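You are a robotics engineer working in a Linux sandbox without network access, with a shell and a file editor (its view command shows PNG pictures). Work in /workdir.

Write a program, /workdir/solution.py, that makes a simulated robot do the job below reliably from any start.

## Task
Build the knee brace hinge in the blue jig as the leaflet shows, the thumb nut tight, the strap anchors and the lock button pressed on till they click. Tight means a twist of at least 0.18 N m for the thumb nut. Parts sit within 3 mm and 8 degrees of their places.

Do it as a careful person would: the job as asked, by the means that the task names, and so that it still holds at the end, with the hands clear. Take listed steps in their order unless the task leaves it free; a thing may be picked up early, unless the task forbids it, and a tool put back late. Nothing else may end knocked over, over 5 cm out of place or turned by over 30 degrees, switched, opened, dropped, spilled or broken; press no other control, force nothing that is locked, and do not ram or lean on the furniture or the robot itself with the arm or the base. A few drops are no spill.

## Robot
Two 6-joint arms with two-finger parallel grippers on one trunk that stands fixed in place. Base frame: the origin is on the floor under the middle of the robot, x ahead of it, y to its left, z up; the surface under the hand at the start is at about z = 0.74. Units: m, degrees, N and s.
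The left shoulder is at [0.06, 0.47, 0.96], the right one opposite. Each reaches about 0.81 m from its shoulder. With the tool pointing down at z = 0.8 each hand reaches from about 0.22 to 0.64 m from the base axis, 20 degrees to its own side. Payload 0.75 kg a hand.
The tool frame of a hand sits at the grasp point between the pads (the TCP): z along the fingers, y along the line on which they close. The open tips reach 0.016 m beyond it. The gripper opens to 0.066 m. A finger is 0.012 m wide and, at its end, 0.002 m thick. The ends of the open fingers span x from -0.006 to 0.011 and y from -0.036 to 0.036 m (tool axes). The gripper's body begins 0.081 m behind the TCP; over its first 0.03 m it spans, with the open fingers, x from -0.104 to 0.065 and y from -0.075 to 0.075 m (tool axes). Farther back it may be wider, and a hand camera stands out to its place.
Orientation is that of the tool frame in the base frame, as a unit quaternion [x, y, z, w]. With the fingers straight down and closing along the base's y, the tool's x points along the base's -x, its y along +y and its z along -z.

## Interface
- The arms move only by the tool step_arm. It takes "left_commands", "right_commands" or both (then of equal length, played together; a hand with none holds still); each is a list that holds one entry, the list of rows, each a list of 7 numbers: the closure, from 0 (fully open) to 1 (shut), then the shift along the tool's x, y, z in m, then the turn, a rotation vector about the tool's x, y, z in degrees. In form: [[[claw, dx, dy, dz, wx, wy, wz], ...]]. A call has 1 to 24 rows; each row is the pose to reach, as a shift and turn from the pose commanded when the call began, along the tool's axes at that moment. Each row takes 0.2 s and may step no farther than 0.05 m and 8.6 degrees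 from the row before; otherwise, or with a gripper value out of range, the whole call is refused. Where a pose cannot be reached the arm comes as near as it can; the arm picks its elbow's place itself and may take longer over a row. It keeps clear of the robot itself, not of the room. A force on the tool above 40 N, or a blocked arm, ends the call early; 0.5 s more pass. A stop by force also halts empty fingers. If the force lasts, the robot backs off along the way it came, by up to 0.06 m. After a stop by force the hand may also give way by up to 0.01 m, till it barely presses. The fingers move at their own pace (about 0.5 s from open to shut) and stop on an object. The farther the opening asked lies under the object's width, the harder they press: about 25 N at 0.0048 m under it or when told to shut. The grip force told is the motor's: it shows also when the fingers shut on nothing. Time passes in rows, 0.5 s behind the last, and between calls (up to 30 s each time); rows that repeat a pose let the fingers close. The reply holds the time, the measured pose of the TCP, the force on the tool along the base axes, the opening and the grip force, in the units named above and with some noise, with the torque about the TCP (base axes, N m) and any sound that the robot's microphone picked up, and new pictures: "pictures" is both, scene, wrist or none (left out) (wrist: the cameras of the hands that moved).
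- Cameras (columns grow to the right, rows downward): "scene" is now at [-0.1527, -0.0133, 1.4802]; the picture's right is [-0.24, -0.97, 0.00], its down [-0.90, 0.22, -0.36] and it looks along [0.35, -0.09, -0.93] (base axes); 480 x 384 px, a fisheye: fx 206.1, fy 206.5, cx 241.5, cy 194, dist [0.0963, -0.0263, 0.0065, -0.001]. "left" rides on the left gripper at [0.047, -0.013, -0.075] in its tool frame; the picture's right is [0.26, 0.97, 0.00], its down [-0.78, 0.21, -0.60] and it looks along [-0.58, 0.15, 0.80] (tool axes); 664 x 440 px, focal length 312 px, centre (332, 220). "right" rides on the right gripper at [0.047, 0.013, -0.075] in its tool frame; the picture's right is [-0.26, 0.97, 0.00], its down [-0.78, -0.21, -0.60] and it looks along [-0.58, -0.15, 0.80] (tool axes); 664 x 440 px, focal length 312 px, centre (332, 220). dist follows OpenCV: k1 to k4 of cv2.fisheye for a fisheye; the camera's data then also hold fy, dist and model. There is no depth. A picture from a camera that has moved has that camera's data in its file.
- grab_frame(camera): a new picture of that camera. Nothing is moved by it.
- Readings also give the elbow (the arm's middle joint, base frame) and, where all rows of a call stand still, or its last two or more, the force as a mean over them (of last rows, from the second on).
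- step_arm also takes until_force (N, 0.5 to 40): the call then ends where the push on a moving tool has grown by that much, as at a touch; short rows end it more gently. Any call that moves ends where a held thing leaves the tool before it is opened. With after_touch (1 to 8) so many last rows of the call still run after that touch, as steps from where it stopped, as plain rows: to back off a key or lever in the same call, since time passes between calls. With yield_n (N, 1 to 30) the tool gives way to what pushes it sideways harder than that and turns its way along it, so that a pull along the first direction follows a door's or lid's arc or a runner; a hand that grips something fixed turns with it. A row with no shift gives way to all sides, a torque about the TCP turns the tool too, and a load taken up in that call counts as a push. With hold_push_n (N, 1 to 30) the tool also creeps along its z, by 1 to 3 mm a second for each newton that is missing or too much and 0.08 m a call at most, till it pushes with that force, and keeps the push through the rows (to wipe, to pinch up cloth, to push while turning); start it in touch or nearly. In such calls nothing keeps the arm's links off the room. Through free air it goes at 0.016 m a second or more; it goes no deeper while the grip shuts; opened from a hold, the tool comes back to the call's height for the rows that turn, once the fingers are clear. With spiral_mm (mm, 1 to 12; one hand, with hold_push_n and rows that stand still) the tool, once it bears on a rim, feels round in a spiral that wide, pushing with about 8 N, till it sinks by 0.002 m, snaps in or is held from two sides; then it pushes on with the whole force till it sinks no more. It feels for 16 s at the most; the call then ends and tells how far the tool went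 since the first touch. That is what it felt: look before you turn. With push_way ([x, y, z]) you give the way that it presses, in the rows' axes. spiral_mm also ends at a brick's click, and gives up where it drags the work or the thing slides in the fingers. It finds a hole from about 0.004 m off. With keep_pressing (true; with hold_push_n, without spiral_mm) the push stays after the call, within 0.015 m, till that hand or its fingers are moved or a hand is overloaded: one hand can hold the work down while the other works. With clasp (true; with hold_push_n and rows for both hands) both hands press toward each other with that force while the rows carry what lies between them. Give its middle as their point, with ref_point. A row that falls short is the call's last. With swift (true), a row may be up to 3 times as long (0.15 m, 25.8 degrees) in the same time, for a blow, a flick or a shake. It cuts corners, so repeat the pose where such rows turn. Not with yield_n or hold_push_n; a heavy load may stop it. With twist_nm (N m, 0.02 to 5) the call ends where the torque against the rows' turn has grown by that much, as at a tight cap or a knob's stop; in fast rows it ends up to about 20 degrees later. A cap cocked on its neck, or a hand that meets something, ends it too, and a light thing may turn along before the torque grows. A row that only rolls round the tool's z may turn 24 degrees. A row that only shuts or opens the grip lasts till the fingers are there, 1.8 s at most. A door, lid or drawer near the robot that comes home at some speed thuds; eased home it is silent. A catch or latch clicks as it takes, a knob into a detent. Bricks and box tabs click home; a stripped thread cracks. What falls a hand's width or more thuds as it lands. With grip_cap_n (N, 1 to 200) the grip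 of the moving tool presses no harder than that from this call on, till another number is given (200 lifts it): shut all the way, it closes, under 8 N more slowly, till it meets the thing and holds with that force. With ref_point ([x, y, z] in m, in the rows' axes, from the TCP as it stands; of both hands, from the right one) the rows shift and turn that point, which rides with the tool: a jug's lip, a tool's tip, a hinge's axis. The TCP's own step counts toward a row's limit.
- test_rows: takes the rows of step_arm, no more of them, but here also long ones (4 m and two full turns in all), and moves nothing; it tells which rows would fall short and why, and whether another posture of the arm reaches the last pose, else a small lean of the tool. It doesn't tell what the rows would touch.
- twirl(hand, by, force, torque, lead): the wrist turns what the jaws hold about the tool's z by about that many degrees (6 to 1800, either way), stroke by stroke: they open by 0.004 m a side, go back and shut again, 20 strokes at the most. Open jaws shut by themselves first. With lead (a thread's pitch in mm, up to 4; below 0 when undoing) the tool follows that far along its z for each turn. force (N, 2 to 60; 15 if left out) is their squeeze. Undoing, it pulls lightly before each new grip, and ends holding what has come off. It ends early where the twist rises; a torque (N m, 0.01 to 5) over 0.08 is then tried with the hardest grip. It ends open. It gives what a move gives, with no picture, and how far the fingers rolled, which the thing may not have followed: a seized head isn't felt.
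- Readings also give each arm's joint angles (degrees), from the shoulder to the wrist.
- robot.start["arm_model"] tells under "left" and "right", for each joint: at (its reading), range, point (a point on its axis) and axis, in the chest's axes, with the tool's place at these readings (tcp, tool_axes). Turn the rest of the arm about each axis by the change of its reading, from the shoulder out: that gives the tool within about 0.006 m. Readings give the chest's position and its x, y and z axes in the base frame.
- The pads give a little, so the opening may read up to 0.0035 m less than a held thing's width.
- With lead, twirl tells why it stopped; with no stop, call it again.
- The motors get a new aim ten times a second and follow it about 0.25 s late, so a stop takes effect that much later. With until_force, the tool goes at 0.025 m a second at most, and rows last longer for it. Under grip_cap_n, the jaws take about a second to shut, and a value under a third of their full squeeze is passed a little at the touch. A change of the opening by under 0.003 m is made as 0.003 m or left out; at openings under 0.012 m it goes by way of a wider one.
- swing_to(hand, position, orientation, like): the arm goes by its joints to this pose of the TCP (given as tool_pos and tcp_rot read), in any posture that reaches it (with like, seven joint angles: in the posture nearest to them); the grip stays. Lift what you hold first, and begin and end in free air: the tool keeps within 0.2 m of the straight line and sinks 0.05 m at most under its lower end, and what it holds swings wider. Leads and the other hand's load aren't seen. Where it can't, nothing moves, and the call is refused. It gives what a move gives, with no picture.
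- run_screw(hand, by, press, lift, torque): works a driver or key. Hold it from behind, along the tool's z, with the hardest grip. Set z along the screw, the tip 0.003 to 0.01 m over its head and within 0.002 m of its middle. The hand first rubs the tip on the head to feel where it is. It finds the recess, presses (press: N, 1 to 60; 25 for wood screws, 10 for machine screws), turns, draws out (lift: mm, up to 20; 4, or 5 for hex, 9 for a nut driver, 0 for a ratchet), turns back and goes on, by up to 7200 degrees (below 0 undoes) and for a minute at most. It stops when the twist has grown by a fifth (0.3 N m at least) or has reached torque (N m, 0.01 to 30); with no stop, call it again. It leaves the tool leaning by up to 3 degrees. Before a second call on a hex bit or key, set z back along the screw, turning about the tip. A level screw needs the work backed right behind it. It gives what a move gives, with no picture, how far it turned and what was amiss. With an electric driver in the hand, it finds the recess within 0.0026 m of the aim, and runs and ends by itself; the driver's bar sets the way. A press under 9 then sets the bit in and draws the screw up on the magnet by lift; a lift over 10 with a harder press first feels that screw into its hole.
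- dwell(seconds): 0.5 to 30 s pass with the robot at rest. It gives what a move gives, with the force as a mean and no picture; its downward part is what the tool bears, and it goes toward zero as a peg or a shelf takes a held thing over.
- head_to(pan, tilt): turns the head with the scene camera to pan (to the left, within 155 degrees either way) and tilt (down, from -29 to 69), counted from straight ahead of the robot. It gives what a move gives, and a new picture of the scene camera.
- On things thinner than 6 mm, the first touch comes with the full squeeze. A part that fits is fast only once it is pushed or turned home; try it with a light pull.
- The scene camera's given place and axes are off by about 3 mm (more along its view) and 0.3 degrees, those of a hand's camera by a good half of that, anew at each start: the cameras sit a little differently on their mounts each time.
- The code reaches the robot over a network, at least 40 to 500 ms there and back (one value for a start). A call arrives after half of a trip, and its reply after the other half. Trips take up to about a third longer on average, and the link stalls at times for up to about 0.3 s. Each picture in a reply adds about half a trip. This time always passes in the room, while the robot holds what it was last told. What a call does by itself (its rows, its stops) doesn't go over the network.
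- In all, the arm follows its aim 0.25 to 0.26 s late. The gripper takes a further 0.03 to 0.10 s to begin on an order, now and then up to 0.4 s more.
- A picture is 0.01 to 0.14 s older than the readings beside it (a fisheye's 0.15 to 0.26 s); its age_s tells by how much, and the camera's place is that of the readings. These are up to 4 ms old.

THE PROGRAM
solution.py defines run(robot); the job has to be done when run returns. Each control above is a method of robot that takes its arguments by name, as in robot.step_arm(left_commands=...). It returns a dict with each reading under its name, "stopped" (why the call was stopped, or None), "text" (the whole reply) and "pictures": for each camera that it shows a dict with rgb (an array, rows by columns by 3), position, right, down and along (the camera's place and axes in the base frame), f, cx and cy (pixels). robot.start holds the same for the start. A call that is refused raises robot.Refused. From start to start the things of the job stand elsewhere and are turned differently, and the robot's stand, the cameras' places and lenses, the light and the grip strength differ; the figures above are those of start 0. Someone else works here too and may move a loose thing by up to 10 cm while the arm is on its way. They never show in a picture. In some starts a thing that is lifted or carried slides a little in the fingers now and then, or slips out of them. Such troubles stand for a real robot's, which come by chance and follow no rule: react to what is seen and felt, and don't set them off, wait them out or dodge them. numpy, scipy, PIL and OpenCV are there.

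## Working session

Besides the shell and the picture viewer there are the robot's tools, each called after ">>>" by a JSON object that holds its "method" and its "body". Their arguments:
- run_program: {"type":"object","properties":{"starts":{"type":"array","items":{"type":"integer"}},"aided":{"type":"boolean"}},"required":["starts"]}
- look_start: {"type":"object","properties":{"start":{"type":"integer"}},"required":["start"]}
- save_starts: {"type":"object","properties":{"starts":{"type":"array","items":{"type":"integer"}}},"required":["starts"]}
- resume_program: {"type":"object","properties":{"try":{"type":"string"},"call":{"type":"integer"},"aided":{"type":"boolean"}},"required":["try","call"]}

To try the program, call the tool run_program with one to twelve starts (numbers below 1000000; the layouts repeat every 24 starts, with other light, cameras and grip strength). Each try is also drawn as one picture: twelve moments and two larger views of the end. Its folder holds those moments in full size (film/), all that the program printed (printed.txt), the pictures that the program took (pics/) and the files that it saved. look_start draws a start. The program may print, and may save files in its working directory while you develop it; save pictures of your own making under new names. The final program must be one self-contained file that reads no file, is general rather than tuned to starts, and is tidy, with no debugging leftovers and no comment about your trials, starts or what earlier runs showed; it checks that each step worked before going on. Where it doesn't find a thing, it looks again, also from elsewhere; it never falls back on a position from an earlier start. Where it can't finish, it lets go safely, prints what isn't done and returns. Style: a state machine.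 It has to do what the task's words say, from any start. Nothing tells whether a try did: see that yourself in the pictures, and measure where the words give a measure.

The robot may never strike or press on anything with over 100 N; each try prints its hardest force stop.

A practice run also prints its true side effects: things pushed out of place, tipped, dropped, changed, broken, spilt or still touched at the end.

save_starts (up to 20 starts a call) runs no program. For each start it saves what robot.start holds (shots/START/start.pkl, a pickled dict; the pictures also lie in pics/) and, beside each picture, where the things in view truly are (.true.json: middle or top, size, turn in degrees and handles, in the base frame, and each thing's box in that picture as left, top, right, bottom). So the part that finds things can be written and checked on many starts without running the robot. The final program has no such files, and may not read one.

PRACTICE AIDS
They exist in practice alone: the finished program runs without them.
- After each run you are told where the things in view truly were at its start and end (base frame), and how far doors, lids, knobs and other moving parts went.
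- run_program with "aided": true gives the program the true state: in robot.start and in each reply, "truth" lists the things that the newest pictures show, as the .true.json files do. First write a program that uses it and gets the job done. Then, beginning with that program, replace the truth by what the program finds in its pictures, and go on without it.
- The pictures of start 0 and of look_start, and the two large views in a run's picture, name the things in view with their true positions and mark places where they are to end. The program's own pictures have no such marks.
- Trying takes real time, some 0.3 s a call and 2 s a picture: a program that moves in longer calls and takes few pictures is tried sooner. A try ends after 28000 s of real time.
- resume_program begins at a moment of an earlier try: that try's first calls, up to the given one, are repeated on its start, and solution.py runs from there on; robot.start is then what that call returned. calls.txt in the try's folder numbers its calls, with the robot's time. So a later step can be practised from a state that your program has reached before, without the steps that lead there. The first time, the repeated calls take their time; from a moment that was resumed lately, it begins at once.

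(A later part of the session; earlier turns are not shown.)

>>> {"method": "run_program", "body": {"starts": [14,17,0,1,2,3,4,5,6,8,10,11], "aided": true}}

```text
start 14: the program ran to its end; ended at 496 s after 286 calls; force stops 0; side effects: none; picture: runs/028_start14/film.png
truly, at the start (base frame, m): round knee pad middle [0.688, 0.297, 0.745], turned -89.0 degrees; hinge hub middle [0.77, 0.399, 0.763], turned -76.0 degrees; nylon washer middle [0.455, -0.014, 0.759], turned -95.0 degrees; long thigh bar middle [0.47, 0.154, 0.764], turned -95.0 degrees; nylon washer middle [0.398, -0.009, 0.759], turned -95.0 degrees; short calf bar middle [0.416, 0.167, 0.76], turned -95.0 degrees; nylon washer middle [0.449, -0.074, 0.759], turned -95.0 degrees; angle plate middle [0.412, -0.191, 0.762], turned -95.0 degrees; green stop pin middle [0.392, -0.069, 0.765], turned -95.0 degrees; red stop pin middle [0.388, -0.111, 0.765], turned -95.0 degrees; padded cuff middle [0.449, 0.331, 0.753], turned -94.0 degrees; padded cuff middle [0.421, 0.444, 0.753], turned -87.0 degrees; padded cuff middle [0.43, -0.308, 0.753], turned -79.0 degrees; padded cuff middle [0.439, -0.41, 0.753], turned -105.0 degrees; thumb nut middle [0.638, -0.274, 0.752], turned -118.0 degrees; lock button middle [0.706, -0.348, 0.747], turned -78.0 degrees
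truly, at the end (base frame, m): round knee pad middle [0.592, 0.009, 0.757], turned -120.0 degrees; hinge hub middle [0.599, 0.01, 0.785], turned -91.0 degrees; nylon washer middle [0.592, 0.011, 0.777], turned -109.0 degrees; long thigh bar middle [0.591, 0.115, 0.778], turned -90.0 degrees; nylon washer middle [0.398, -0.009, 0.759], turned -95.0 degrees; short calf bar middle [0.591, -0.083, 0.78], turned -90.0 degrees; nylon washer middle [0.592, 0.011, 0.769], turned -65.0 degrees; angle plate middle [0.412, -0.191, 0.762], turned -95.0 degrees; padded cuff middle [0.591, 0.115, 0.772], turned -90.0 degrees; padded cuff middle [0.592, 0.205, 0.772], turned -90.0 degrees; padded cuff middle [0.591, -0.086, 0.779], turned -90.0 degrees; padded cuff middle [0.591, -0.165, 0.779], turned -91.0 degrees; strap anchor middle [0.582, 0.325, 0.747], turned -97.0 degrees; strap anchor middle [0.639, 0.461, 0.747], turned -77.0 degrees; strap anchor middle [0.555, -0.338, 0.747], turned -101.0 degrees; strap anchor middle [0.552, -0.393, 0.747], turned -73.0 degrees
placed 10 t 495.8 calls 286 cpu 26

start 17: the program ran to its end; ended at 282 s after 176 calls; force stops 0; side effects: none; picture: runs/028_start17/film.png
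truly, at the start (base frame, m): round knee pad middle [0.732, 0.315, 0.745], turned -97.0 degrees; hinge hub middle [0.72, 0.455, 0.763], turned -77.0 degrees; long thigh bar middle [0.481, 0.165, 0.764], turned -90.0 degrees; nylon washer middle [0.424, -0.004, 0.759], turned -90.0 degrees; short calf bar middle [0.426, 0.173, 0.76], turned -90.0 degrees; nylon washer middle [0.482, -0.064, 0.759], turned -90.0 degrees; angle plate middle [0.457, -0.184, 0.762], turned -90.0 degrees; green stop pin middle [0.425, -0.065, 0.765], turned -90.0 degrees; red stop pin middle [0.425, -0.107, 0.765], turned -90.0 degrees; padded cuff middle [0.413, 0.342, 0.753], turned -83.0 degrees; padded cuff middle [0.403, 0.456, 0.753], turned -88.0 degrees; padded cuff middle [0.408, -0.293, 0.753], turned -106.0 degrees; padded cuff middle [0.455, -0.406, 0.753], turned -91.0 degrees; thumb nut middle [0.693, -0.294, 0.752], turned -105.0 degrees; lock button middle [0.693, -0.376, 0.747], turned -118.0 degrees; strap anchor middle [0.577, 0.322, 0.747], turned -84.0 degrees
truly, at the end (base frame, m): round knee pad middle [0.593, 0.01, 0.757], turned -116.0 degrees; hinge hub middle [0.599, 0.01, 0.785], turned -90.0 degrees; long thigh bar middle [0.481, 0.165, 0.764], turned -90.0 degrees; short calf bar middle [0.426, 0.173, 0.76], turned -90.0 degrees; angle plate middle [0.457, -0.184, 0.762], turned -90.0 degrees; padded cuff middle [0.591, 0.115, 0.772], turned 90.0 degrees; padded cuff middle [0.591, 0.205, 0.772], turned -90.0 degrees; padded cuff middle [0.591, -0.086, 0.779], turned -90.0 degrees; padded cuff middle [0.592, -0.165, 0.779], turned -90.0 degrees; thumb nut middle [0.693, -0.294, 0.752], turned -105.0 degrees; lock button middle [0.693, -0.376, 0.747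], turned -118.0 degrees; strap anchor middle [0.577, 0.322, 0.747], turned -84.0 degrees; strap anchor middle [0.589, -0.311, 0.747], turned -55.0 degrees; strap anchor middle [0.597, -0.411, 0.747], turned -77.0 degrees; hinge parts board middle [0.454, 0.026, 0.752], turned -90.0 degrees; knee brace hinge leaflet middle [0.827, -0.038, 0.873], turned -72.0 degrees
placed 6 t 281.3 calls 176 cpu 15

start 0: the program ran to its end; ended at 684 s after 361 calls; force stops 0; side effects: none; picture: runs/028_start0/film.png
truly, at the start (base frame, m): round knee pad middle [0.657, 0.335, 0.745], turned -87.0 degrees; hinge hub middle [0.684, 0.426, 0.763], turned -90.0 degrees; long thigh bar middle [0.455, 0.146, 0.764], turned -93.0 degrees; nylon washer middle [0.388, -0.019, 0.759], turned -93.0 degrees; short calf bar middle [0.4, 0.157, 0.76], turned -93.0 degrees; nylon washer middle [0.442, -0.082, 0.759], turned -93.0 degrees; angle plate middle [0.41, -0.201, 0.762], turned -93.0 degrees; green stop pin middle [0.385, -0.08, 0.765], turned -93.0 degrees; red stop pin middle [0.383, -0.122, 0.765], turned -93.0 degrees; padded cuff middle [0.406, 0.33, 0.753], turned -112.0 degrees; padded cuff middle [0.417, 0.427, 0.753], turned -110.0 degrees; padded cuff middle [0.462, -0.322, 0.753], turned -86.0 degrees; padded cuff middle [0.509, -0.473, 0.753], turned -72.0 degrees; thumb nut middle [0.656, -0.278, 0.752], turned -113.0 degrees; lock button middle [0.771, -0.35, 0.747], turned -117.0 degrees; strap anchor middle [0.57, 0.363, 0.747], turned -79.0 degrees
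truly, at the end (base frame, m): round knee pad middle [0.658, 0.332, 0.745], turned -96.0 degrees; hinge hub middle [0.685, 0.426, 0.763], turned -90.0 degrees; nylon washer middle [0.446, -0.023, 0.759], turned -93.0 degrees; long thigh bar middle [0.459, 0.148, 0.764], turned -93.0 degrees; nylon washer middle [0.389, -0.02, 0.759], turned -93.0 degrees; short calf bar middle [0.4, 0.157, 0.76], turned -93.0 degrees; nylon washer middle [0.444, -0.083, 0.759], turned -148.0 degrees; angle plate middle [0.411, -0.201, 0.762], turned -93.0 degrees; green stop pin middle [0.439, -0.033, 0.753], turned -100.0 degrees; red stop pin middle [0.383, -0.123, 0.765], turned -93.0 degrees; padded cuff middle [0.406, 0.33, 0.753], turned -112.0 degrees; padded cuff middle [0.417, 0.427, 0.753], turned -110.0 degrees; padded cuff middle [0.462, -0.322, 0.753], turned -86.0 degrees; padded cuff middle [0.509, -0.473, 0.753], turned -72.0 degrees; thumb nut middle [0.656, -0.278, 0.752], turned -113.0 degrees; lock button middle [0.771, -0.35, 0.747], turned -117.0 degrees
placed 0 t 684.0 calls 361 cpu 104

start 1: the program ran to its end; ended at 714 s after 396 calls; force stops 0; side effects: none; picture: runs/028_start1/film.png
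truly, at the start (base frame, m): round knee pad middle [0.74, 0.311, 0.745], turned -93.0 degrees; hinge hub middle [0.752, 0.439, 0.763], turned -98.0 degrees; nylon washer middle [0.436, -0.013, 0.759], turned -91.0 degrees; long thigh bar middle [0.439, 0.156, 0.764], turned -91.0 degrees; nylon washer middle [0.379, -0.012, 0.759], turned -91.0 degrees; short calf bar middle [0.384, 0.165, 0.76], turned -91.0 degrees; nylon washer middle [0.435, -0.073, 0.759], turned -91.0 degrees; angle plate middle [0.408, -0.193, 0.762], turned -91.0 degrees; green stop pin middle [0.378, -0.073, 0.765], turned -91.0 degrees; red stop pin middle [0.377, -0.115, 0.765], turned -91.0 degrees; padded cuff middle [0.441, 0.34, 0.753], turned -92.0 degrees; padded cuff middle [0.46, 0.477, 0.753], turned -93.0 degrees; padded cuff middle [0.431, -0.287, 0.753], turned -93.0 degrees; padded cuff middle [0.448, -0.414, 0.753], turned -83.0 degrees; thumb nut middle [0.658, -0.316, 0.752], turned -128.0 degrees; strap anchor middle [0.582, 0.363, 0.747], turned -102.0 degrees
truly, at the end (base frame, m): round knee pad middle [0.742, 0.31, 0.745], turned -72.0 degrees; hinge hub middle [0.752, 0.439, 0.763], turned -98.0 degrees; nylon washer middle [0.436, -0.013, 0.759], turned -91.0 degrees; long thigh bar middle [0.438, 0.157, 0.764], turned -91.0 degrees; nylon washer middle [0.379, -0.012, 0.759], turned -91.0 degrees; short calf bar middle [0.384, 0.163, 0.76], turned -91.0 degrees; nylon washer middle [0.435, -0.073, 0.759], turned -11.0 degrees; angle plate middle [0.408, -0.193, 0.762], turned -91.0 degrees; green stop pin middle [0.39, -0.049, 0.753], turned -122.0 degrees; red stop pin middle [0.377, -0.116, 0.765], turned -91.0 degrees; padded cuff middle [0.441, 0.34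, 0.753], turned -92.0 degrees; padded cuff middle [0.46, 0.477, 0.753], turned -93.0 degrees; padded cuff middle [0.431, -0.287, 0.753], turned -93.0 degrees; padded cuff middle [0.448, -0.414, 0.753], turned -83.0 degrees; thumb nut middle [0.658, -0.316, 0.752], turned -128.0 degrees; lock button middle [0.409, 0.028, 0.755], turned -150.0 degrees
placed 0 t 713.7 calls 396 cpu 40

start 2: the program ran to its end; ended at 721 s after 382 calls; force stops 0; side effects: none; picture: runs/028_start2/film.png
truly, at the start (base frame, m): round knee pad middle [0.661, 0.317, 0.745], turned -116.0 degrees; hinge hub middle [0.765, 0.428, 0.763], turned -77.0 degrees; nylon washer middle [0.466, -0.029, 0.759], turned -91.0 degrees; long thigh bar middle [0.469, 0.14, 0.764], turned -91.0 degrees; nylon washer middle [0.409, -0.027, 0.759], turned -91.0 degrees; short calf bar middle [0.414, 0.15, 0.76], turned -91.0 degrees; nylon washer middle [0.465, -0.088, 0.759], turned -91.0 degrees; angle plate middle [0.437, -0.208, 0.762], turned -91.0 degrees; green stop pin middle [0.408, -0.088, 0.765], turned -91.0 degrees; red stop pin middle [0.407, -0.13, 0.765], turned -91.0 degrees; padded cuff middle [0.434, 0.323, 0.753], turned -103.0 degrees; padded cuff middle [0.431, 0.448, 0.753], turned -59.0 degrees; padded cuff middle [0.459, -0.313, 0.753], turned -93.0 degrees; padded cuff middle [0.429, -0.433, 0.753], turned -66.0 degrees; thumb nut middle [0.694, -0.278, 0.752], turned -73.0 degrees; lock button middle [0.769, -0.41, 0.747], turned -92.0 degrees
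truly, at the end (base frame, m): round knee pad middle [0.663, 0.316, 0.745], turned -68.0 degrees; hinge hub middle [0.768, 0.428, 0.763], turned -83.0 degrees; nylon washer middle [0.465, -0.029, 0.759], turned -91.0 degrees; long thigh bar middle [0.573, 0.127, 0.766], turned -122.0 degrees; short calf bar middle [0.414, 0.149, 0.76], turned -91.0 degrees; nylon washer middle [0.464, -0.089, 0.759], turned -91.0 degrees; angle plate middle [0.436, -0.208, 0.762], turned -91.0 degrees; green stop pin middle [0.511, 0.013, 0.745], turned 129.0 degrees; red stop pin middle [0.406, -0.13, 0.765], turned -91.0 degrees; padded cuff middle [0.434, 0.323, 0.753], turned -103.0 degrees; padded cuff middle [0.431, 0.448, 0.753], turned -59.0 degrees; padded cuff middle [0.459, -0.313, 0.753], turned -93.0 degrees; padded cuff middle [0.429, -0.433, 0.753], turned -66.0 degrees; thumb nut middle [0.694, -0.278, 0.752], turned -73.0 degrees; lock button middle [0.769, -0.41, 0.747], turned -92.0 degrees; strap anchor middle [0.547, 0.322, 0.747], turned -96.0 degrees
placed 0 t 720.3 calls 382 cpu 34

start 3: the program ran to its end; ended at 753 s after 370 calls; force stops 0; side effects: none; picture: runs/028_start3/film.png
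truly, at the start (base frame, m): round knee pad middle [0.646, 0.34, 0.745], turned -89.0 degrees; hinge hub middle [0.699, 0.429, 0.763], turned -84.0 degrees; nylon washer middle [0.454, -0.035, 0.759], turned -94.0 degrees; long thigh bar middle [0.467, 0.134, 0.764], turned -94.0 degrees; nylon washer middle [0.398, -0.031, 0.759], turned -94.0 degrees; short calf bar middle [0.413, 0.146, 0.76], turned -94.0 degrees; nylon washer middle [0.45, -0.095, 0.759], turned -94.0 degrees; angle plate middle [0.415, -0.212, 0.762], turned -94.0 degrees; green stop pin middle [0.393, -0.091, 0.765], turned -94.0 degrees; red stop pin middle [0.39, -0.133, 0.765], turned -94.0 degrees; padded cuff middle [0.441, 0.339, 0.753], turned -90.0 degrees; padded cuff middle [0.4, 0.458, 0.753], turned -93.0 degrees; padded cuff middle [0.452, -0.327, 0.753], turned -83.0 degrees; padded cuff middle [0.458, -0.455, 0.753], turned -69.0 degrees; thumb nut middle [0.628, -0.289, 0.752], turned -53.0 degrees; lock button middle [0.665, -0.355, 0.747], turned -51.0 degrees
truly, at the end (base frame, m): round knee pad middle [0.646, 0.34, 0.745], turned -89.0 degrees; hinge hub middle [0.7, 0.428, 0.763], turned -84.0 degrees; nylon washer middle [0.454, -0.035, 0.759], turned -94.0 degrees; long thigh bar middle [0.548, 0.129, 0.766], turned -90.0 degrees; nylon washer middle [0.398, -0.031, 0.759], turned -94.0 degrees; short calf bar middle [0.413, 0.146, 0.76], turned -94.0 degrees; nylon washer middle [0.45, -0.095, 0.759], turned -94.0 degrees; angle plate middle [0.415, -0.212, 0.762], turned -94.0 degrees; green stop pin middle [0.393, -0.091, 0.765], turned -94.0 degrees; red stop pin middle [0.39, -0.133, 0.765], turned -94.0 degrees; padded cuff middle [0.442, 0.338, 0.753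], turned -90.0 degrees; padded cuff middle [0.4, 0.458, 0.753], turned -93.0 degrees; padded cuff middle [0.452, -0.327, 0.753], turned -83.0 degrees; padded cuff middle [0.458, -0.455, 0.753], turned -69.0 degrees; thumb nut middle [0.628, -0.289, 0.752], turned -53.0 degrees; lock button middle [0.433, 0.004, 0.759], turned -27.0 degrees
placed 0 t 752.4 calls 370 cpu 46

start 4: the program ran to its end; ended at 770 s after 478 calls; force stops 0; side effects: none; picture: runs/028_start4/film.png
truly, at the start (base frame, m): round knee pad middle [0.699, 0.324, 0.745], turned -109.0 degrees; hinge hub middle [0.714, 0.427, 0.763], turned -125.0 degrees; nylon washer middle [0.448, -0.032, 0.759], turned -91.0 degrees; long thigh bar middle [0.451, 0.137, 0.764], turned -91.0 degrees; nylon washer middle [0.391, -0.031, 0.759], turned -91.0 degrees; short calf bar middle [0.396, 0.146, 0.76], turned -91.0 degrees; nylon washer middle [0.447, -0.092, 0.759], turned -91.0 degrees; angle plate middle [0.42, -0.211, 0.762], turned -91.0 degrees; green stop pin middle [0.39, -0.092, 0.765], turned -91.0 degrees; red stop pin middle [0.389, -0.134, 0.765], turned -91.0 degrees; padded cuff middle [0.444, 0.329, 0.753], turned -95.0 degrees; padded cuff middle [0.446, 0.425, 0.753], turned -67.0 degrees; padded cuff middle [0.456, -0.318, 0.753], turned -76.0 degrees; padded cuff middle [0.433, -0.443, 0.753], turned -97.0 degrees; thumb nut middle [0.696, -0.311, 0.752], turned -61.0 degrees; lock button middle [0.596, -0.299, 0.747], turned -89.0 degrees
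truly, at the end (base frame, m): round knee pad middle [0.7, 0.325, 0.745], turned -89.0 degrees; hinge hub middle [0.714, 0.427, 0.763], turned -125.0 degrees; nylon washer middle [0.446, -0.03, 0.763], turned -96.0 degrees; long thigh bar middle [0.434, 0.014, 0.765], turned -102.0 degrees; nylon washer middle [0.391, -0.03, 0.759], turned -91.0 degrees; short calf bar middle [0.394, 0.142, 0.76], turned -94.0 degrees; nylon washer middle [0.428, -0.109, 0.749], turned 47.0 degrees; angle plate middle [0.419, -0.211, 0.762], turned -91.0 degrees; green stop pin middle [0.389, -0.091, 0.765], turned -91.0 degrees; red stop pin middle [0.388, -0.133, 0.765], turned -91.0 degrees; padded cuff middle [0.444, 0.329, 0.753], turned -95.0 degrees; padded cuff middle [0.446, 0.425, 0.753], turned -67.0 degrees; padded cuff middle [0.456, -0.318, 0.753], turned -76.0 degrees; padded cuff middle [0.433, -0.443, 0.753], turned -97.0 degrees; thumb nut middle [0.754, -0.337, 0.752], turned -61.0 degrees; strap anchor middle [0.584, 0.306, 0.747], turned -59.0 degrees
placed 0 t 769.3 calls 478 cpu 34

start 5: the program ran to its end; ended at 676 s after 290 calls; force stops 0; side effects: none; picture: runs/028_start5/film.png
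truly, at the start (base frame, m): round knee pad middle [0.701, 0.246, 0.745], turned -93.0 degrees; hinge hub middle [0.774, 0.366, 0.763], turned -57.0 degrees; nylon washer middle [0.476, -0.019, 0.759], turned -88.0 degrees; long thigh bar middle [0.47, 0.15, 0.764], turned -88.0 degrees; nylon washer middle [0.419, -0.021, 0.759], turned -88.0 degrees; short calf bar middle [0.415, 0.156, 0.76], turned -88.0 degrees; nylon washer middle [0.478, -0.079, 0.759], turned -88.0 degrees; angle plate middle [0.456, -0.2, 0.762], turned -88.0 degrees; green stop pin middle [0.421, -0.082, 0.765], turned -88.0 degrees; red stop pin middle [0.422, -0.124, 0.765], turned -88.0 degrees; padded cuff middle [0.424, 0.331, 0.753], turned -86.0 degrees; padded cuff middle [0.414, 0.404, 0.753], turned -94.0 degrees; padded cuff middle [0.448, -0.303, 0.753], turned -76.0 degrees; padded cuff middle [0.452, -0.418, 0.753], turned -62.0 degrees; thumb nut middle [0.643, -0.269, 0.752], turned -101.0 degrees; lock button middle [0.768, -0.341, 0.747], turned -81.0 degrees
truly, at the end (base frame, m): round knee pad middle [0.701, 0.246, 0.745], turned -93.0 degrees; hinge hub middle [0.774, 0.366, 0.763], turned -57.0 degrees; nylon washer middle [0.475, -0.019, 0.759], turned -88.0 degrees; long thigh bar middle [0.515, 0.142, 0.744], turned -92.0 degrees; short calf bar middle [0.415, 0.156, 0.76], turned -88.0 degrees; nylon washer middle [0.467, -0.108, 0.749], turned 142.0 degrees; angle plate middle [0.456, -0.2, 0.762], turned -88.0 degrees; green stop pin middle [0.46, -0.053, 0.753], turned -59.0 degrees; red stop pin middle [0.422, -0.124, 0.765], turned -88.0 degrees; padded cuff middle [0.424, 0.331, 0.753], turned -86.0 degrees; padded cuff middle [0.414, 0.404,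 0.753], turned -94.0 degrees; padded cuff middle [0.448, -0.303, 0.753], turned -76.0 degrees; padded cuff middle [0.452, -0.418, 0.753], turned -62.0 degrees; thumb nut middle [0.643, -0.269, 0.752], turned -101.0 degrees; lock button middle [0.768, -0.341, 0.747], turned -81.0 degrees; strap anchor middle [0.552, 0.325, 0.747], turned -72.0 degrees
placed 0 t 675.3 calls 290 cpu 56

start 6: the program ran to its end; ended at 696 s after 288 calls; force stops 0; side effects: none; picture: runs/028_start6/film.png
truly, at the start (base frame, m): round knee pad middle [0.674, 0.344, 0.745], turned -86.0 degrees; hinge hub middle [0.662, 0.447, 0.763], turned -89.0 degrees; nylon washer middle [0.446, -0.01, 0.759], turned -91.0 degrees; long thigh bar middle [0.449, 0.159, 0.764], turned -91.0 degrees; nylon washer middle [0.389, -0.009, 0.759], turned -91.0 degrees; short calf bar middle [0.394, 0.168, 0.76], turned -91.0 degrees; nylon washer middle [0.445, -0.07, 0.759], turned -91.0 degrees; angle plate middle [0.418, -0.189, 0.762], turned -91.0 degrees; green stop pin middle [0.388, -0.07, 0.765], turned -91.0 degrees; red stop pin middle [0.388, -0.112, 0.765], turned -91.0 degrees; padded cuff middle [0.428, 0.336, 0.753], turned -92.0 degrees; padded cuff middle [0.416, 0.456, 0.753], turned -75.0 degrees; padded cuff middle [0.439, -0.307, 0.753], turned -90.0 degrees; padded cuff middle [0.444, -0.401, 0.753], turned -55.0 degrees; thumb nut middle [0.706, -0.222, 0.752], turned -72.0 degrees; lock button middle [0.603, -0.319, 0.747], turned -79.0 degrees
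truly, at the end (base frame, m): round knee pad middle [0.674, 0.344, 0.745], turned -86.0 degrees; hinge hub middle [0.662, 0.447, 0.763], turned -89.0 degrees; nylon washer middle [0.446, -0.01, 0.759], turned -91.0 degrees; long thigh bar middle [0.488, 0.136, 0.744], turned -96.0 degrees; short calf bar middle [0.394, 0.168, 0.76], turned -91.0 degrees; nylon washer middle [0.444, -0.069, 0.759], turned 148.0 degrees; angle plate middle [0.454, -0.14, 0.752], turned -87.0 degrees; green stop pin middle [0.388, -0.07, 0.765], turned -91.0 degrees; red stop pin middle [0.516, 0.042, 0.745], turned -2.0 degrees; padded cuff middle [0.428, 0.336, 0.753], turned -92.0 degrees; padded cuff middle [0.416, 0.456, 0.753], turned -75.0 degrees; padded cuff middle [0.439, -0.307, 0.753], turned -90.0 degrees; padded cuff middle [0.445, -0.404, 0.753], turned -56.0 degrees; thumb nut middle [0.706, -0.222, 0.752], turned -72.0 degrees; lock button middle [0.603, -0.319, 0.747], turned -79.0 degrees; strap anchor middle [0.567, 0.304, 0.747], turned -106.0 degrees
placed 0 t 695.2 calls 288 cpu 276

start 8: the program ran to its end; ended at 750 s after 342 calls; force stops 0; side effects: none; picture: runs/028_start8/film.png
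truly, at the start (base frame, m): round knee pad middle [0.688, 0.314, 0.745], turned -125.0 degrees; hinge hub middle [0.696, 0.433, 0.763], turned -81.0 degrees; nylon washer middle [0.472, -0.032, 0.759], turned -90.0 degrees; long thigh bar middle [0.473, 0.137, 0.764], turned -90.0 degrees; nylon washer middle [0.415, -0.031, 0.759], turned -90.0 degrees; short calf bar middle [0.418, 0.146, 0.76], turned -90.0 degrees; nylon washer middle [0.472, -0.092, 0.759], turned -90.0 degrees; angle plate middle [0.446, -0.212, 0.762], turned -90.0 degrees; green stop pin middle [0.415, -0.092, 0.765], turned -90.0 degrees; red stop pin middle [0.415, -0.134, 0.765], turned -90.0 degrees; padded cuff middle [0.399, 0.308, 0.753], turned -88.0 degrees; padded cuff middle [0.411, 0.415, 0.753], turned -73.0 degrees; padded cuff middle [0.406, -0.309, 0.753], turned -96.0 degrees; padded cuff middle [0.448, -0.433, 0.753], turned -68.0 degrees; thumb nut middle [0.566, -0.257, 0.752], turned -89.0 degrees; lock button middle [0.699, -0.406, 0.747], turned -70.0 degrees
truly, at the end (base frame, m): round knee pad middle [0.69, 0.314, 0.745], turned -125.0 degrees; hinge hub middle [0.696, 0.433, 0.763], turned -81.0 degrees; nylon washer middle [0.47, -0.031, 0.759], turned -91.0 degrees; long thigh bar middle [0.474, 0.138, 0.764], turned -91.0 degrees; nylon washer middle [0.413, -0.03, 0.759], turned -91.0 degrees; short calf bar middle [0.417, 0.147, 0.76], turned -91.0 degrees; nylon washer middle [0.486, -0.073, 0.749], turned -83.0 degrees; angle plate middle [0.442, -0.209, 0.762], turned -82.0 degrees; green stop pin middle [0.412, -0.091, 0.765], turned -91.0 degrees; red stop pin middle [0.411, -0.133, 0.765], turned -91.0 degrees; padded cuff middle [0.444,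 0.296, 0.753], turned -88.0 degrees; padded cuff middle [0.411, 0.415, 0.753], turned -73.0 degrees; padded cuff middle [0.406, -0.309, 0.753], turned -96.0 degrees; padded cuff middle [0.448, -0.433, 0.753], turned -68.0 degrees; thumb nut middle [0.566, -0.257, 0.752], turned -89.0 degrees; lock button middle [0.699, -0.406, 0.747], turned -70.0 degrees
placed 0 t 749.4 calls 342 cpu 59

start 10: the program ran to its end; ended at 686 s after 347 calls; force stops 0; side effects: none; picture: runs/028_start10/film.png
truly, at the start (base frame, m): round knee pad middle [0.67, 0.324, 0.745], turned -73.0 degrees; hinge hub middle [0.771, 0.316, 0.763], turned -122.0 degrees; nylon washer middle [0.452, -0.014, 0.759], turned -96.0 degrees; long thigh bar middle [0.469, 0.154, 0.764], turned -96.0 degrees; nylon washer middle [0.395, -0.009, 0.759], turned -96.0 degrees; short calf bar middle [0.415, 0.167, 0.76], turned -96.0 degrees; nylon washer middle [0.446, -0.074, 0.759], turned -96.0 degrees; angle plate middle [0.408, -0.191, 0.762], turned -96.0 degrees; green stop pin middle [0.389, -0.069, 0.765], turned -96.0 degrees; red stop pin middle [0.385, -0.111, 0.765], turned -96.0 degrees; padded cuff middle [0.422, 0.336, 0.753], turned -80.0 degrees; padded cuff middle [0.437, 0.431, 0.753], turned -81.0 degrees; padded cuff middle [0.43, -0.296, 0.753], turned -86.0 degrees; padded cuff middle [0.426, -0.423, 0.753], turned -91.0 degrees; thumb nut middle [0.698, -0.312, 0.752], turned -103.0 degrees; lock button middle [0.626, -0.276, 0.747], turned -105.0 degrees
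truly, at the end (base frame, m): 
placed 0 t 685.6 calls 347 cpu 43

start 11: the program ran to its end; ended at 693 s after 334 calls; force stops 0; side effects: none; picture: runs/028_start11/film.png
truly, at the start (base frame, m): round knee pad middle [0.735, 0.374, 0.745], turned -111.0 degrees; hinge hub middle [0.739, 0.467, 0.763], turned -98.0 degrees; nylon washer middle [0.451, 0.013, 0.759], turned -92.0 degrees; long thigh bar middle [0.456, 0.182, 0.764], turned -92.0 degrees; nylon washer middle [0.394, 0.015, 0.759], turned -92.0 degrees; short calf bar middle [0.401, 0.192, 0.76], turned -92.0 degrees; nylon washer middle [0.449, -0.047, 0.759], turned -92.0 degrees; angle plate middle [0.419, -0.166, 0.762], turned -92.0 degrees; green stop pin middle [0.392, -0.046, 0.765], turned -92.0 degrees; red stop pin middle [0.39, -0.088, 0.765], turned -92.0 degrees; padded cuff middle [0.398, 0.37, 0.753], turned -94.0 degrees; padded cuff middle [0.452, 0.474, 0.753], turned -75.0 degrees; padded cuff middle [0.409, -0.279, 0.753], turned -92.0 degrees; padded cuff middle [0.431, -0.399, 0.753], turned -114.0 degrees; thumb nut middle [0.689, -0.209, 0.752], turned -66.0 degrees; strap anchor middle [0.561, 0.412, 0.747], turned -80.0 degrees
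truly, at the end (base frame, m): round knee pad middle [0.735, 0.374, 0.745], turned -111.0 degrees; hinge hub middle [0.739, 0.466, 0.763], turned -98.0 degrees; nylon washer middle [0.45, 0.013, 0.759], turned -92.0 degrees; long thigh bar middle [0.456, 0.18, 0.764], turned -92.0 degrees; nylon washer middle [0.393, 0.015, 0.759], turned -92.0 degrees; short calf bar middle [0.401, 0.192, 0.76], turned -92.0 degrees; nylon washer middle [0.448, -0.046, 0.759], turned -107.0 degrees; angle plate middle [0.509, -0.066, 0.755], turned -93.0 degrees; green stop pin middle [0.392, -0.045, 0.765], turned -101.0 degrees; red stop pin middle [0.39, -0.088, 0.765], turned -92.0 degrees; padded cuff middle [0.398, 0.37, 0.753], turned -94.0 degrees; padded cuff middle [0.409, -0.279, 0.753], turned -92.0 degrees; padded cuff middle [0.431, -0.399, 0.753], turned -114.0 degrees; thumb nut middle [0.689, -0.209, 0.752], turned -66.0 degrees; lock button middle [0.646, -0.371, 0.747], turned -64.0 degrees; strap anchor middle [0.67, -0.303, 0.747], turned -83.0 degrees
placed 0 t 692.6 calls 334 cpu 60
```

```bash
cd /workdir; for s in 0 1 2 3 4 5 6 8 10 11; do grep -E 'RESULT|DROP|Traceback' runs/028_start$s/log.txt | sed "s/^/$s /" | cut -c1-90 | paste - - | awk '{$1=$1};1'; done
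```

```text
0 [ 25 46.1] DROP thigh bar row 6 at [0.579 0.134 0.828] 0 [103 230.2] RESULT ok thigh bar tries 7
0 [122 256.9] DROP pad row 3 at [0.651 0.321 0.761] 0 [137 281.5] RESULT ok pad tries 2
0 [158 310.2] DROP washer row 6 at [0.541 0. 0.819] 0 [178 347.4] RESULT ok washer tries 2
0 [241 451.8] RESULT FAIL anchor tries 1 0 [251 472.0] DROP hub row 6 at [0.666 0.306 0.771]
0 [269 504.1] RESULT ok hub tries 2 0 [294 536.7] DROP green pin row 3 at [ 0.43 -0.051 0.782]
0 [361 684.0] RESULT FAIL green pin tries 1
1 [ 28 53.6] DROP calf bar row 6 at [0.515 0.036 0.811] 1 [ 54 110.1] RESULT ok calf bar tries 2
1 [ 78 145.0] DROP thigh bar row 4 at [0.518 0.127 0.818] 1 [ 93 168.8] RESULT ok thigh bar tries 2
1 [117 203.2] DROP pad row 9 at [0.603 0.062 0.788] 1 [134 238.0] RESULT ok pad tries 2
1 [156 267.3] DROP green pin row 5 at [ 0.436 -0.036 0.785] 1 [223 412.2] RESULT FAIL green pin tries 1
1 [234 433.5] DROP washer row 8 at [0.562 0.025 0.831] 1 [248 452.6] RESULT ok washer tries 2
1 [296 526.5] DROP button row 10 at [0.419 0.045 0.783] 1 [317 567.7] RESULT ok button tries 3
1 [337 600.8] DROP anchor row 7 at [0.565 0.136 0.8 ] 1 [396 713.7] RESULT FAIL anchor tries 2
2 [ 26 55.9] DROP pad row 10 at [0.574 0.036 0.793] 2 [ 46 104.2] RESULT ok pad tries 2
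2 [ 75 158.5] DROP hub row 10 at [0.659 0.145 0.798] 2 [ 90 185.7] RESULT ok hub tries 2
2 [118 229.9] DROP thigh bar row 8 at [0.592 0.139 0.832] 2 [306 537.5] RESULT FAIL thigh bar tries 8
2 [316 558.4] DROP green pin row 8 at [0.553 0.041 0.818] 2 [382 720.3] RESULT FAIL green pin tries 1
3 [ 24 46.4] DROP cuff row 9 at [0.557 0.164 0.791] 3 [ 49 97.2] RESULT ok cuff tries 2
3 [ 76 137.7] DROP thigh bar row 7 at [0.595 0.142 0.834] 3 [188 327.1] RESULT FAIL thigh bar tries 8
3 [199 349.1] DROP hub row 6 at [0.675 0.293 0.778] 3 [218 392.9] RESULT ok hub tries 3
3 [262 463.6] DROP button row 4 at [0.439 0.017 0.772] 3 [370 752.4] RESULT FAIL button tries 4
4 [ 20 40.8] DROP calf bar row 6 at [0.531 0.019 0.813] 4 [ 68 130.2] RESULT ok calf bar tries 4
4 [ 90 165.4] DROP thigh bar row 6 at [0.567 0.134 0.829] 4 [105 190.0] RESULT ok thigh bar tries 2
4 [126 217.1] DROP washer row 4 at [ 0.522 -0.016 0.812] 4 [144 253.9] RESULT ok washer tries 2
4 [204 335.7] DROP nut row 3 at [ 0.738 -0.26 0.784] 4 [216 352.0] RESULT ok nut tries 3
4 [236 380.9] DROP pad row 8 at [0.607 0.08 0.792] 4 [258 425.0] RESULT ok pad tries 2
4 [478 769.3] RESULT FAIL button tries 2
5 [ 27 62.4] DROP washer row 7 at [0.568 0.031 0.833] 5 [ 45 96.1] RESULT ok washer tries 2
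5 [ 77 155.5] DROP thigh bar row 5 at [0.564 0.134 0.826] 5 [136 294.2] RESULT FAIL thigh bar tries 1
5 [148 319.0] DROP plate row 10 at [ 0.543 -0.063 0.817] 5 [199 463.1] RESULT ok plate tries 3
5 [224 513.7] DROP green pin row 5 at [0.519 0.011 0.807] 5 [290 675.3] RESULT FAIL green pin tries 1
6 [ 29 63.3] DROP thigh bar row 7 at [0.587 0.131 0.833] 6 [ 74 165.0] RESULT FAIL thigh bar tries 2
6 [ 85 188.8] DROP washer row 5 at [ 0.513 -0.025 0.808] 6 [102 226.5] RESULT ok washer tries 2
6 [129 277.2] DROP plate row 8 at [ 0.486 -0.096 0.809] 6 [211 509.1] RESULT FAIL plate tries 3
6 [222 533.5] DROP red pin row 8 at [0.551 0.013 0.816] 6 [288 695.2] RESULT FAIL red pin tries 1
8 [ 29 62.7] DROP washer row 4 at [0.551 0.009 0.825] 8 [ 72 172.9] RESULT FAIL washer tries 8
8 [ 85 197.9] DROP thigh bar row 4 at [0.554 0.133 0.822] 8 [111 262.0] RESULT ok thigh bar tries 3
8 [135 298.0] DROP hub row 9 at [0.644 0.179 0.799] 8 [152 336.3] RESULT ok hub tries 2
8 [174 370.4] DROP anchor row 5 at [0.572 0.172 0.797] 8 [186 389.6] RESULT ok anchor tries 2
8 [251 511.9] RESULT FAIL cuff tries 1 8 [276 573.2] DROP plate row 5 at [ 0.481 -0.148 0.795]
8 [328 731.4] RESULT ok plate tries 4
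10 [ 33 71.5] DROP washer row 10 at [0.568 0.027 0.833] 10 [ 48 98.5] RESULT ok washer tries 2
10 [ 81 155.5] DROP hub row 4 at [0.751 0.282 0.762] 10 [ 93 178.4] RESULT ok hub tries 2
10 [117 211.4] DROP thigh bar row 4 at [0.556 0.133 0.821] 10 [143 274.4] RESULT ok thigh bar tries 2
10 [165 311.1] DROP nut row 8 at [ 0.639 -0.151 0.79 ] 10 [272 511.3] RESULT FAIL nut tries 3
10 [281 528.5] DROP calf bar row 10 at [ 0.582 -0.076 0.821] 10 [347 685.6] RESULT FAIL calf bar tries 1
11 [ 28 63.1] DROP washer row 7 at [0.571 0.083 0.832] 11 [ 45 91.3] RESULT ok washer tries 2
11 [ 68 132.4] DROP hub row 6 at [0.711 0.369 0.768] 11 [ 80 158.1] RESULT ok hub tries 2
11 [102 193.2] DROP thigh bar row 10 at [0.594 0.19 0.834] 11 [126 242.5] RESULT ok thigh bar tries 2
11 [163 328.4] RESULT ok thigh bar tries 4 11 [187 367.2] DROP plate row 8 at [0.571 0.052 0.822]
11 [253 550.3] RESULT FAIL plate tries 1 11 [267 577.7] DROP cuff row 5 at [0.539 0.357 0.788]
11 [282 601.5] RESULT ok cuff tries 2 11 [305 637.8] DROP green pin row 4 at [0.499 0.034 0.8 ]
11 [321 674.8] RESULT ok green pin tries 2
```

```bash
cd /workdir; cat dev/lg.sh; f(){ awk -v a=$2 -v b=$3 '{n=substr($0,2,3)+0} n>=a && n<=b' runs/028_start$1/log.txt | grep -vE ' (jig|tray) [01]\.|glide|heal|hover|sink' | cut -c1-${4:-170}; }; f 2 118 190
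```

```text
#!/bin/bash
# lg.sh run from to [width]: log lines between two call numbers
awk -v a=$2 -v b=$3 '{n=substr($0,2); sub(/^ +/,"",n); n=n+0; if(n>=a&&n<=b) print}' /workdir/runs/$1/log.txt | grep -v "  ? \| jig \| tray \|None \['stops so" | sed 's/  */ /g' | cut -c1-${4:-190}
[118  229.9] DROP thigh bar row 8 at [0.592 0.139 0.832]
[118  229.9] == recover step 0 cpu 14 at 14:05:04
[120  233.0] == search step 0 cpu 14 at 14:05:09
[122  238.3]   left thigh bar 0.03 n2 d [ 0.1  0.4 -0.  -0.  -0.   0.1] s 0
[122  238.3]   ? thigh bar [0.523 0.037 0.752] yaw -31 leans False support 0.65 n69 room False
[122  238.3]   ? thigh bar [0.518 0.039 0.759] yaw -31 leans True support 0.79 n107 room True
[122  238.3]     score 0.50 plain 0.75
[122  238.3]   ? thigh bar [0.515 0.04  0.763] yaw -31 leans True support 0.69 n100 room True
[122  238.3]     score 0.32 plain 0.73
[122  238.3] TRUE long thigh bar [0.571, 0.126, 0.766] yaw -121.0 tilt 0
[125  249.0]   right thigh bar 0.05 n5 d [-0.5 -0.3 -0.  -0.  -0.   1.9] s 0
[125  249.0]   ? thigh bar [0.522 0.042 0.752] yaw -31 leans False support 0.85 n88 room False
[125  249.0]   ? thigh bar [0.522 0.041 0.754] yaw -30 leans True support 0.86 n115 room True
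[125  249.0]     score 0.56 plain 0.99
[125  249.0]   ? thigh bar [ 0.874 -0.225  0.74 ] yaw 5 leans False support 0.76 n13 room True
[125  249.0]     score 0.34 plain 0.31
[125  249.0]   + thigh bar [0.522 0.041 0.754] -30 leans True 2 d [-0.   0.   0.   0.2  0.3  0. ] s 0 | seen [522.   41.5 753.7] true [0.571, 0.126] foot 0.759 yaw -121.0
[125  249.0] TRUE long thigh bar [0.571, 0.126, 0.766] yaw -121.0 tilt 0
[128  260.4]   left thigh bar 0.90 n82 d [-3.2 -2.1  4.9 -0.8  2.  -0.6] s 16 | seen [518.8  39.3 758.6] true [0.571, 0.126] foot 0.759 yaw -121.0 tilt 0
[132  272.5]   right thigh bar 0.88 n161 d [-0.1  0.3 -0.3 -0.  -0.3 -0.1] s 3 | seen [518.5  39.7 758.3] true [0.571, 0.126] foot 0.759 yaw -121.0 tilt 0
[132  272.5] == choose step 0 cpu 16 at 14:06:15
[132  272.5] plan thigh bar left cost 8.0 tilt 15 drop 0.0 relay True width 22 skew 10
[132  272.5] == pick step 0 cpu 17 at 14:06:16
[137  287.9]   left thigh bar 0.89 n140 d [-0.2 -0.4 -0.  -0.1  0.1  0.1] s 3 | seen [518.4  39.1 758.5] true [0.571, 0.126] foot 0.759 yaw -121.0 tilt 0
[139  291.2]   left thigh bar 0.85 n163 d [-1.3  0.  -0.2 -0.1  0.1 -1.1] s 51 | seen [517.2  39.5 758.5] true [0.572, 0.126] foot 0.759 yaw -122.0 tilt 0
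[147  302.6]   left thigh bar 0.85 n158 d [ 0.3 -0.4 -0.  -0.1 -0.1  0.5] s 15 | seen [517.4  39.1 758.4] true [0.571, 0.126] foot 0.759 yaw -122.0 tilt 0
[160  321.1]   grasp: miss [-0.2  2.1  8.6] [ 0.5 -0.5 -0.1] F [-0. -5.  3.] open 38.8
[161  322.5]   opening 0.0 of 22
[163  325.9] == choose step 0 cpu 18 at 14:08:04
[163  325.9] plan thigh bar left cost 8.8 tilt 15 drop 0.0 relay True width 22 skew 10
[163  325.9] == pick step 0 cpu 19 at 14:08:05
[165  329.1]   left thigh bar 0.88 n131 d [ 0.2 -0.3 -0.  -0.3 -0.6  1. ] s 0 | seen [517.5  39.  758.4] true [0.57, 0.126] foot 0.759 yaw -121.0 tilt 0
[167  332.4]   left thigh bar 0.86 n162 d [-0.3  0.1  0.   0.2  0.4 -0.3] s 3 | seen [517.2  39.1 758.4] true [0.57, 0.126] foot 0.759 yaw -121.0 tilt 0
[180  350.1]   left thigh bar 0.86 n161 d [ 0.3  0.4  0.3  0.2 -0.1  0.1] s 2 | seen [517.6  39.4 758.7] true [0.57, 0.126] foot 0.759 yaw -121.0 tilt 0
```

```bash
cd /workdir; dev/lg.sh 028_start2 132 162 170 | grep -v "left thigh"; ls runs/028_start2/ov | tr '\n' ' ' | cut -c1-600; cat dev/zoom.py
```

```text
[132 272.5] right thigh bar 0.88 n161 d [-0.1 0.3 -0.3 -0. -0.3 -0.1] s 3 | seen [518.5 39.7 758.3] true [0.571, 0.126] foot 0.759 yaw -121.0 tilt 0
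[132 272.5] == choose step 0 cpu 16 at 14:06:15
[132 272.5] plan thigh bar left cost 8.0 tilt 15 drop 0.0 relay True width 22 skew 10
[132 272.5] == pick step 0 cpu 17 at 14:06:16
[138 291.2] hover: miss [-1.6 0.4 8.2] [-0.3 -0.2 -0.2] F [-2. 1. 6.] open 38.5
[140 294.0] hover: miss [-2.8 -1.9 9. ] [ 0.1 -0.1 -0. ] F [-0. -6. 1.] open 39.0
[141 295.2] glide: miss [-1.6 0.5 8.8] [ 0.6 -0.2 0. ] F [-1. -6. 4.] open 38.8
[142 296.5] glide: miss [-1.4 1.1 8.7] [ 0.6 -0.3 0.1] F [-0. -5. 4.] open 38.8
[143 297.8] glide: miss [-1.3 1.7 8.6] [ 0.7 -0.2 0.1] F [-1. -4. 4.] open 38.9
[144 299.1] glide: miss [-1.2 1.7 8.6] [ 0.7 -0.2 0.1] F [-0. -5. 3.] open 38.8
[145 300.3] glide: miss [-1.1 1.8 8.6] [ 0.7 -0.2 0.1] F [-1. -5. 3.] open 38.8
[146 302.6] hover: miss [-2.6 -1.9 17.4] [-0.1 0.1 -0.3] F [-1. -5. 1.] open 39.0
[148 304.5] glide: miss [-2.8 -0.5 14.6] [ 0. 0.2 -0.7] F [-0. -6. 1.] open 39.0
[149 305.8] glide: miss [-2.3 1.7 12.8] [ 0.4 0.2 -0.5] F [-1. -3. 1.] open 39.0
[150 307.0] glide: miss [-1.6 1.2 9. ] [ 0.4 0.2 -0.5] F [-1. -4. 2.] open 39.0
[151 308.3] glide: miss [-1.3 2.7 8.8] [ 0.7 0.1 -0.4] F [-1. -1. 2.] open 39.0
[152 309.5] glide: miss [-1.3 2.8 8.6] [ 0.7 0.1 -0.4] F [-1. -3. 4.] open 38.9
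[153 311.8] hover: miss [-1.4 -2.3 14.9] [-0.1 -0.4 -0.3] F [-0. -5. 0.] open 39.0
[154 313.1] glide: miss [-1. -1.4 10.7] [-0. -0.4 -0.2] F [-1. -5. -0.] open 39.0
[155 314.3] glide: miss [-0.7 0.1 8.8] [ 0.1 -0.4 -0.2] F [-1. -6. 2.] open 38.9
[156 315.6] glide: miss [-0.4 0.9 8.8] [ 0.3 -0.4 -0.1] F [-1. -6. 3.] open 38.8
[157 316.8] glide: miss [-0.3 1. 8.8] [ 0.5 -0.5 -0.1] F [-1. -5. 4.] open 38.8
[158 318.1] glide: miss [-0.1 1.6 8.7] [ 0.5 -0.5 -0.1] F [-1. -5. 3.] open 38.8
[159 319.6] sink 8.7: miss [-0.2 1.9 8.6] [ 0.5 -0.5 -0.1] F [ 0. -5. 5.] open 38.8
[160 321.1] sink 8.6: miss [-0.2 2.1 8.6] [ 0.5 -0.5 -0.1] F [-0. -5. 3.] open 38.8
[160 321.1] grasp: miss [-0.2 2.1 8.6] [ 0.5 -0.5 -0.1] F [-0. -5. 3.] open 38.8
[161 322.5] opening 0.0 of 22
005.jpg 007.jpg 009.jpg 011.jpg 013.jpg 015.jpg 017.jpg 030.jpg 033.jpg 036.jpg 038.jpg 040.jpg 042.jpg 049.jpg 051.jpg 059.jpg 064.jpg 066.jpg 079.jpg 081.jpg 083.jpg 092.jpg 094.jpg 104.jpg 108.jpg 110.jpg 122.jpg 125.jpg 128.jpg 132.jpg 137.jpg 139.jpg 147.jpg 165.jpg 167.jpg 180.jpg 199.jpg 201.jpg 214.jpg 232.jpg 234.jpg 252.jpg 254.jpg 267.jpg 279.jpg 281.jpg 289.jpg 309.jpg 311.jpg 320.jpg 323.jpg 326.jpg 329.jpg 332.jpg 335.jpg 338.jpg 341.jpg 343.jpg 345.jpg 347.jpg 349.jpg 351.jpg 353.jpg 355.jpg 357.jpg 359.jpg 361.jpg 363.jpg 365.jpg 367.jpg 369.jpg 371.jpg 373.jpg 375.jpg 377.jpg 
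"""zoom.py run cols scale x0 y0 x1 y1 n... (raw=1 env for plain pictures) -> /tmp/a.png"""
import sys,glob,cv2,numpy as np
r=glob.glob(f'/workdir/runs/{sys.argv[1]}*')[0] if not sys.argv[1].startswith('/') else sys.argv[1]
cols=int(sys.argv[2]); s=float(sys.argv[3]); x0,y0,x1,y1=map(int,sys.argv[4:8]); ims=[]
for n in sys.argv[8:]:
    im=cv2.imread(f'{r}/ov/{int(n):03d}.jpg')
    if im is None: continue
    im=cv2.resize(im[y0:y1,x0:x1],None,fx=s,fy=s,interpolation=cv2.INTER_CUBIC); cv2.putText(im,n,(4,16),0,.6,(0,255,255),2); ims.append(im)
while len(ims)%cols: ims.append(ims[0]*0)
cv2.imwrite('/tmp/a.png',np.vstack([np.hstack(ims[i:i+cols]) for i in range(0,len(ims),cols)]))
```

```bash
cd /workdir; python3 dev/zoom.py 028_start2 2 1 0 0 664 440 128 132 137 147
```

```text
(no output)
```

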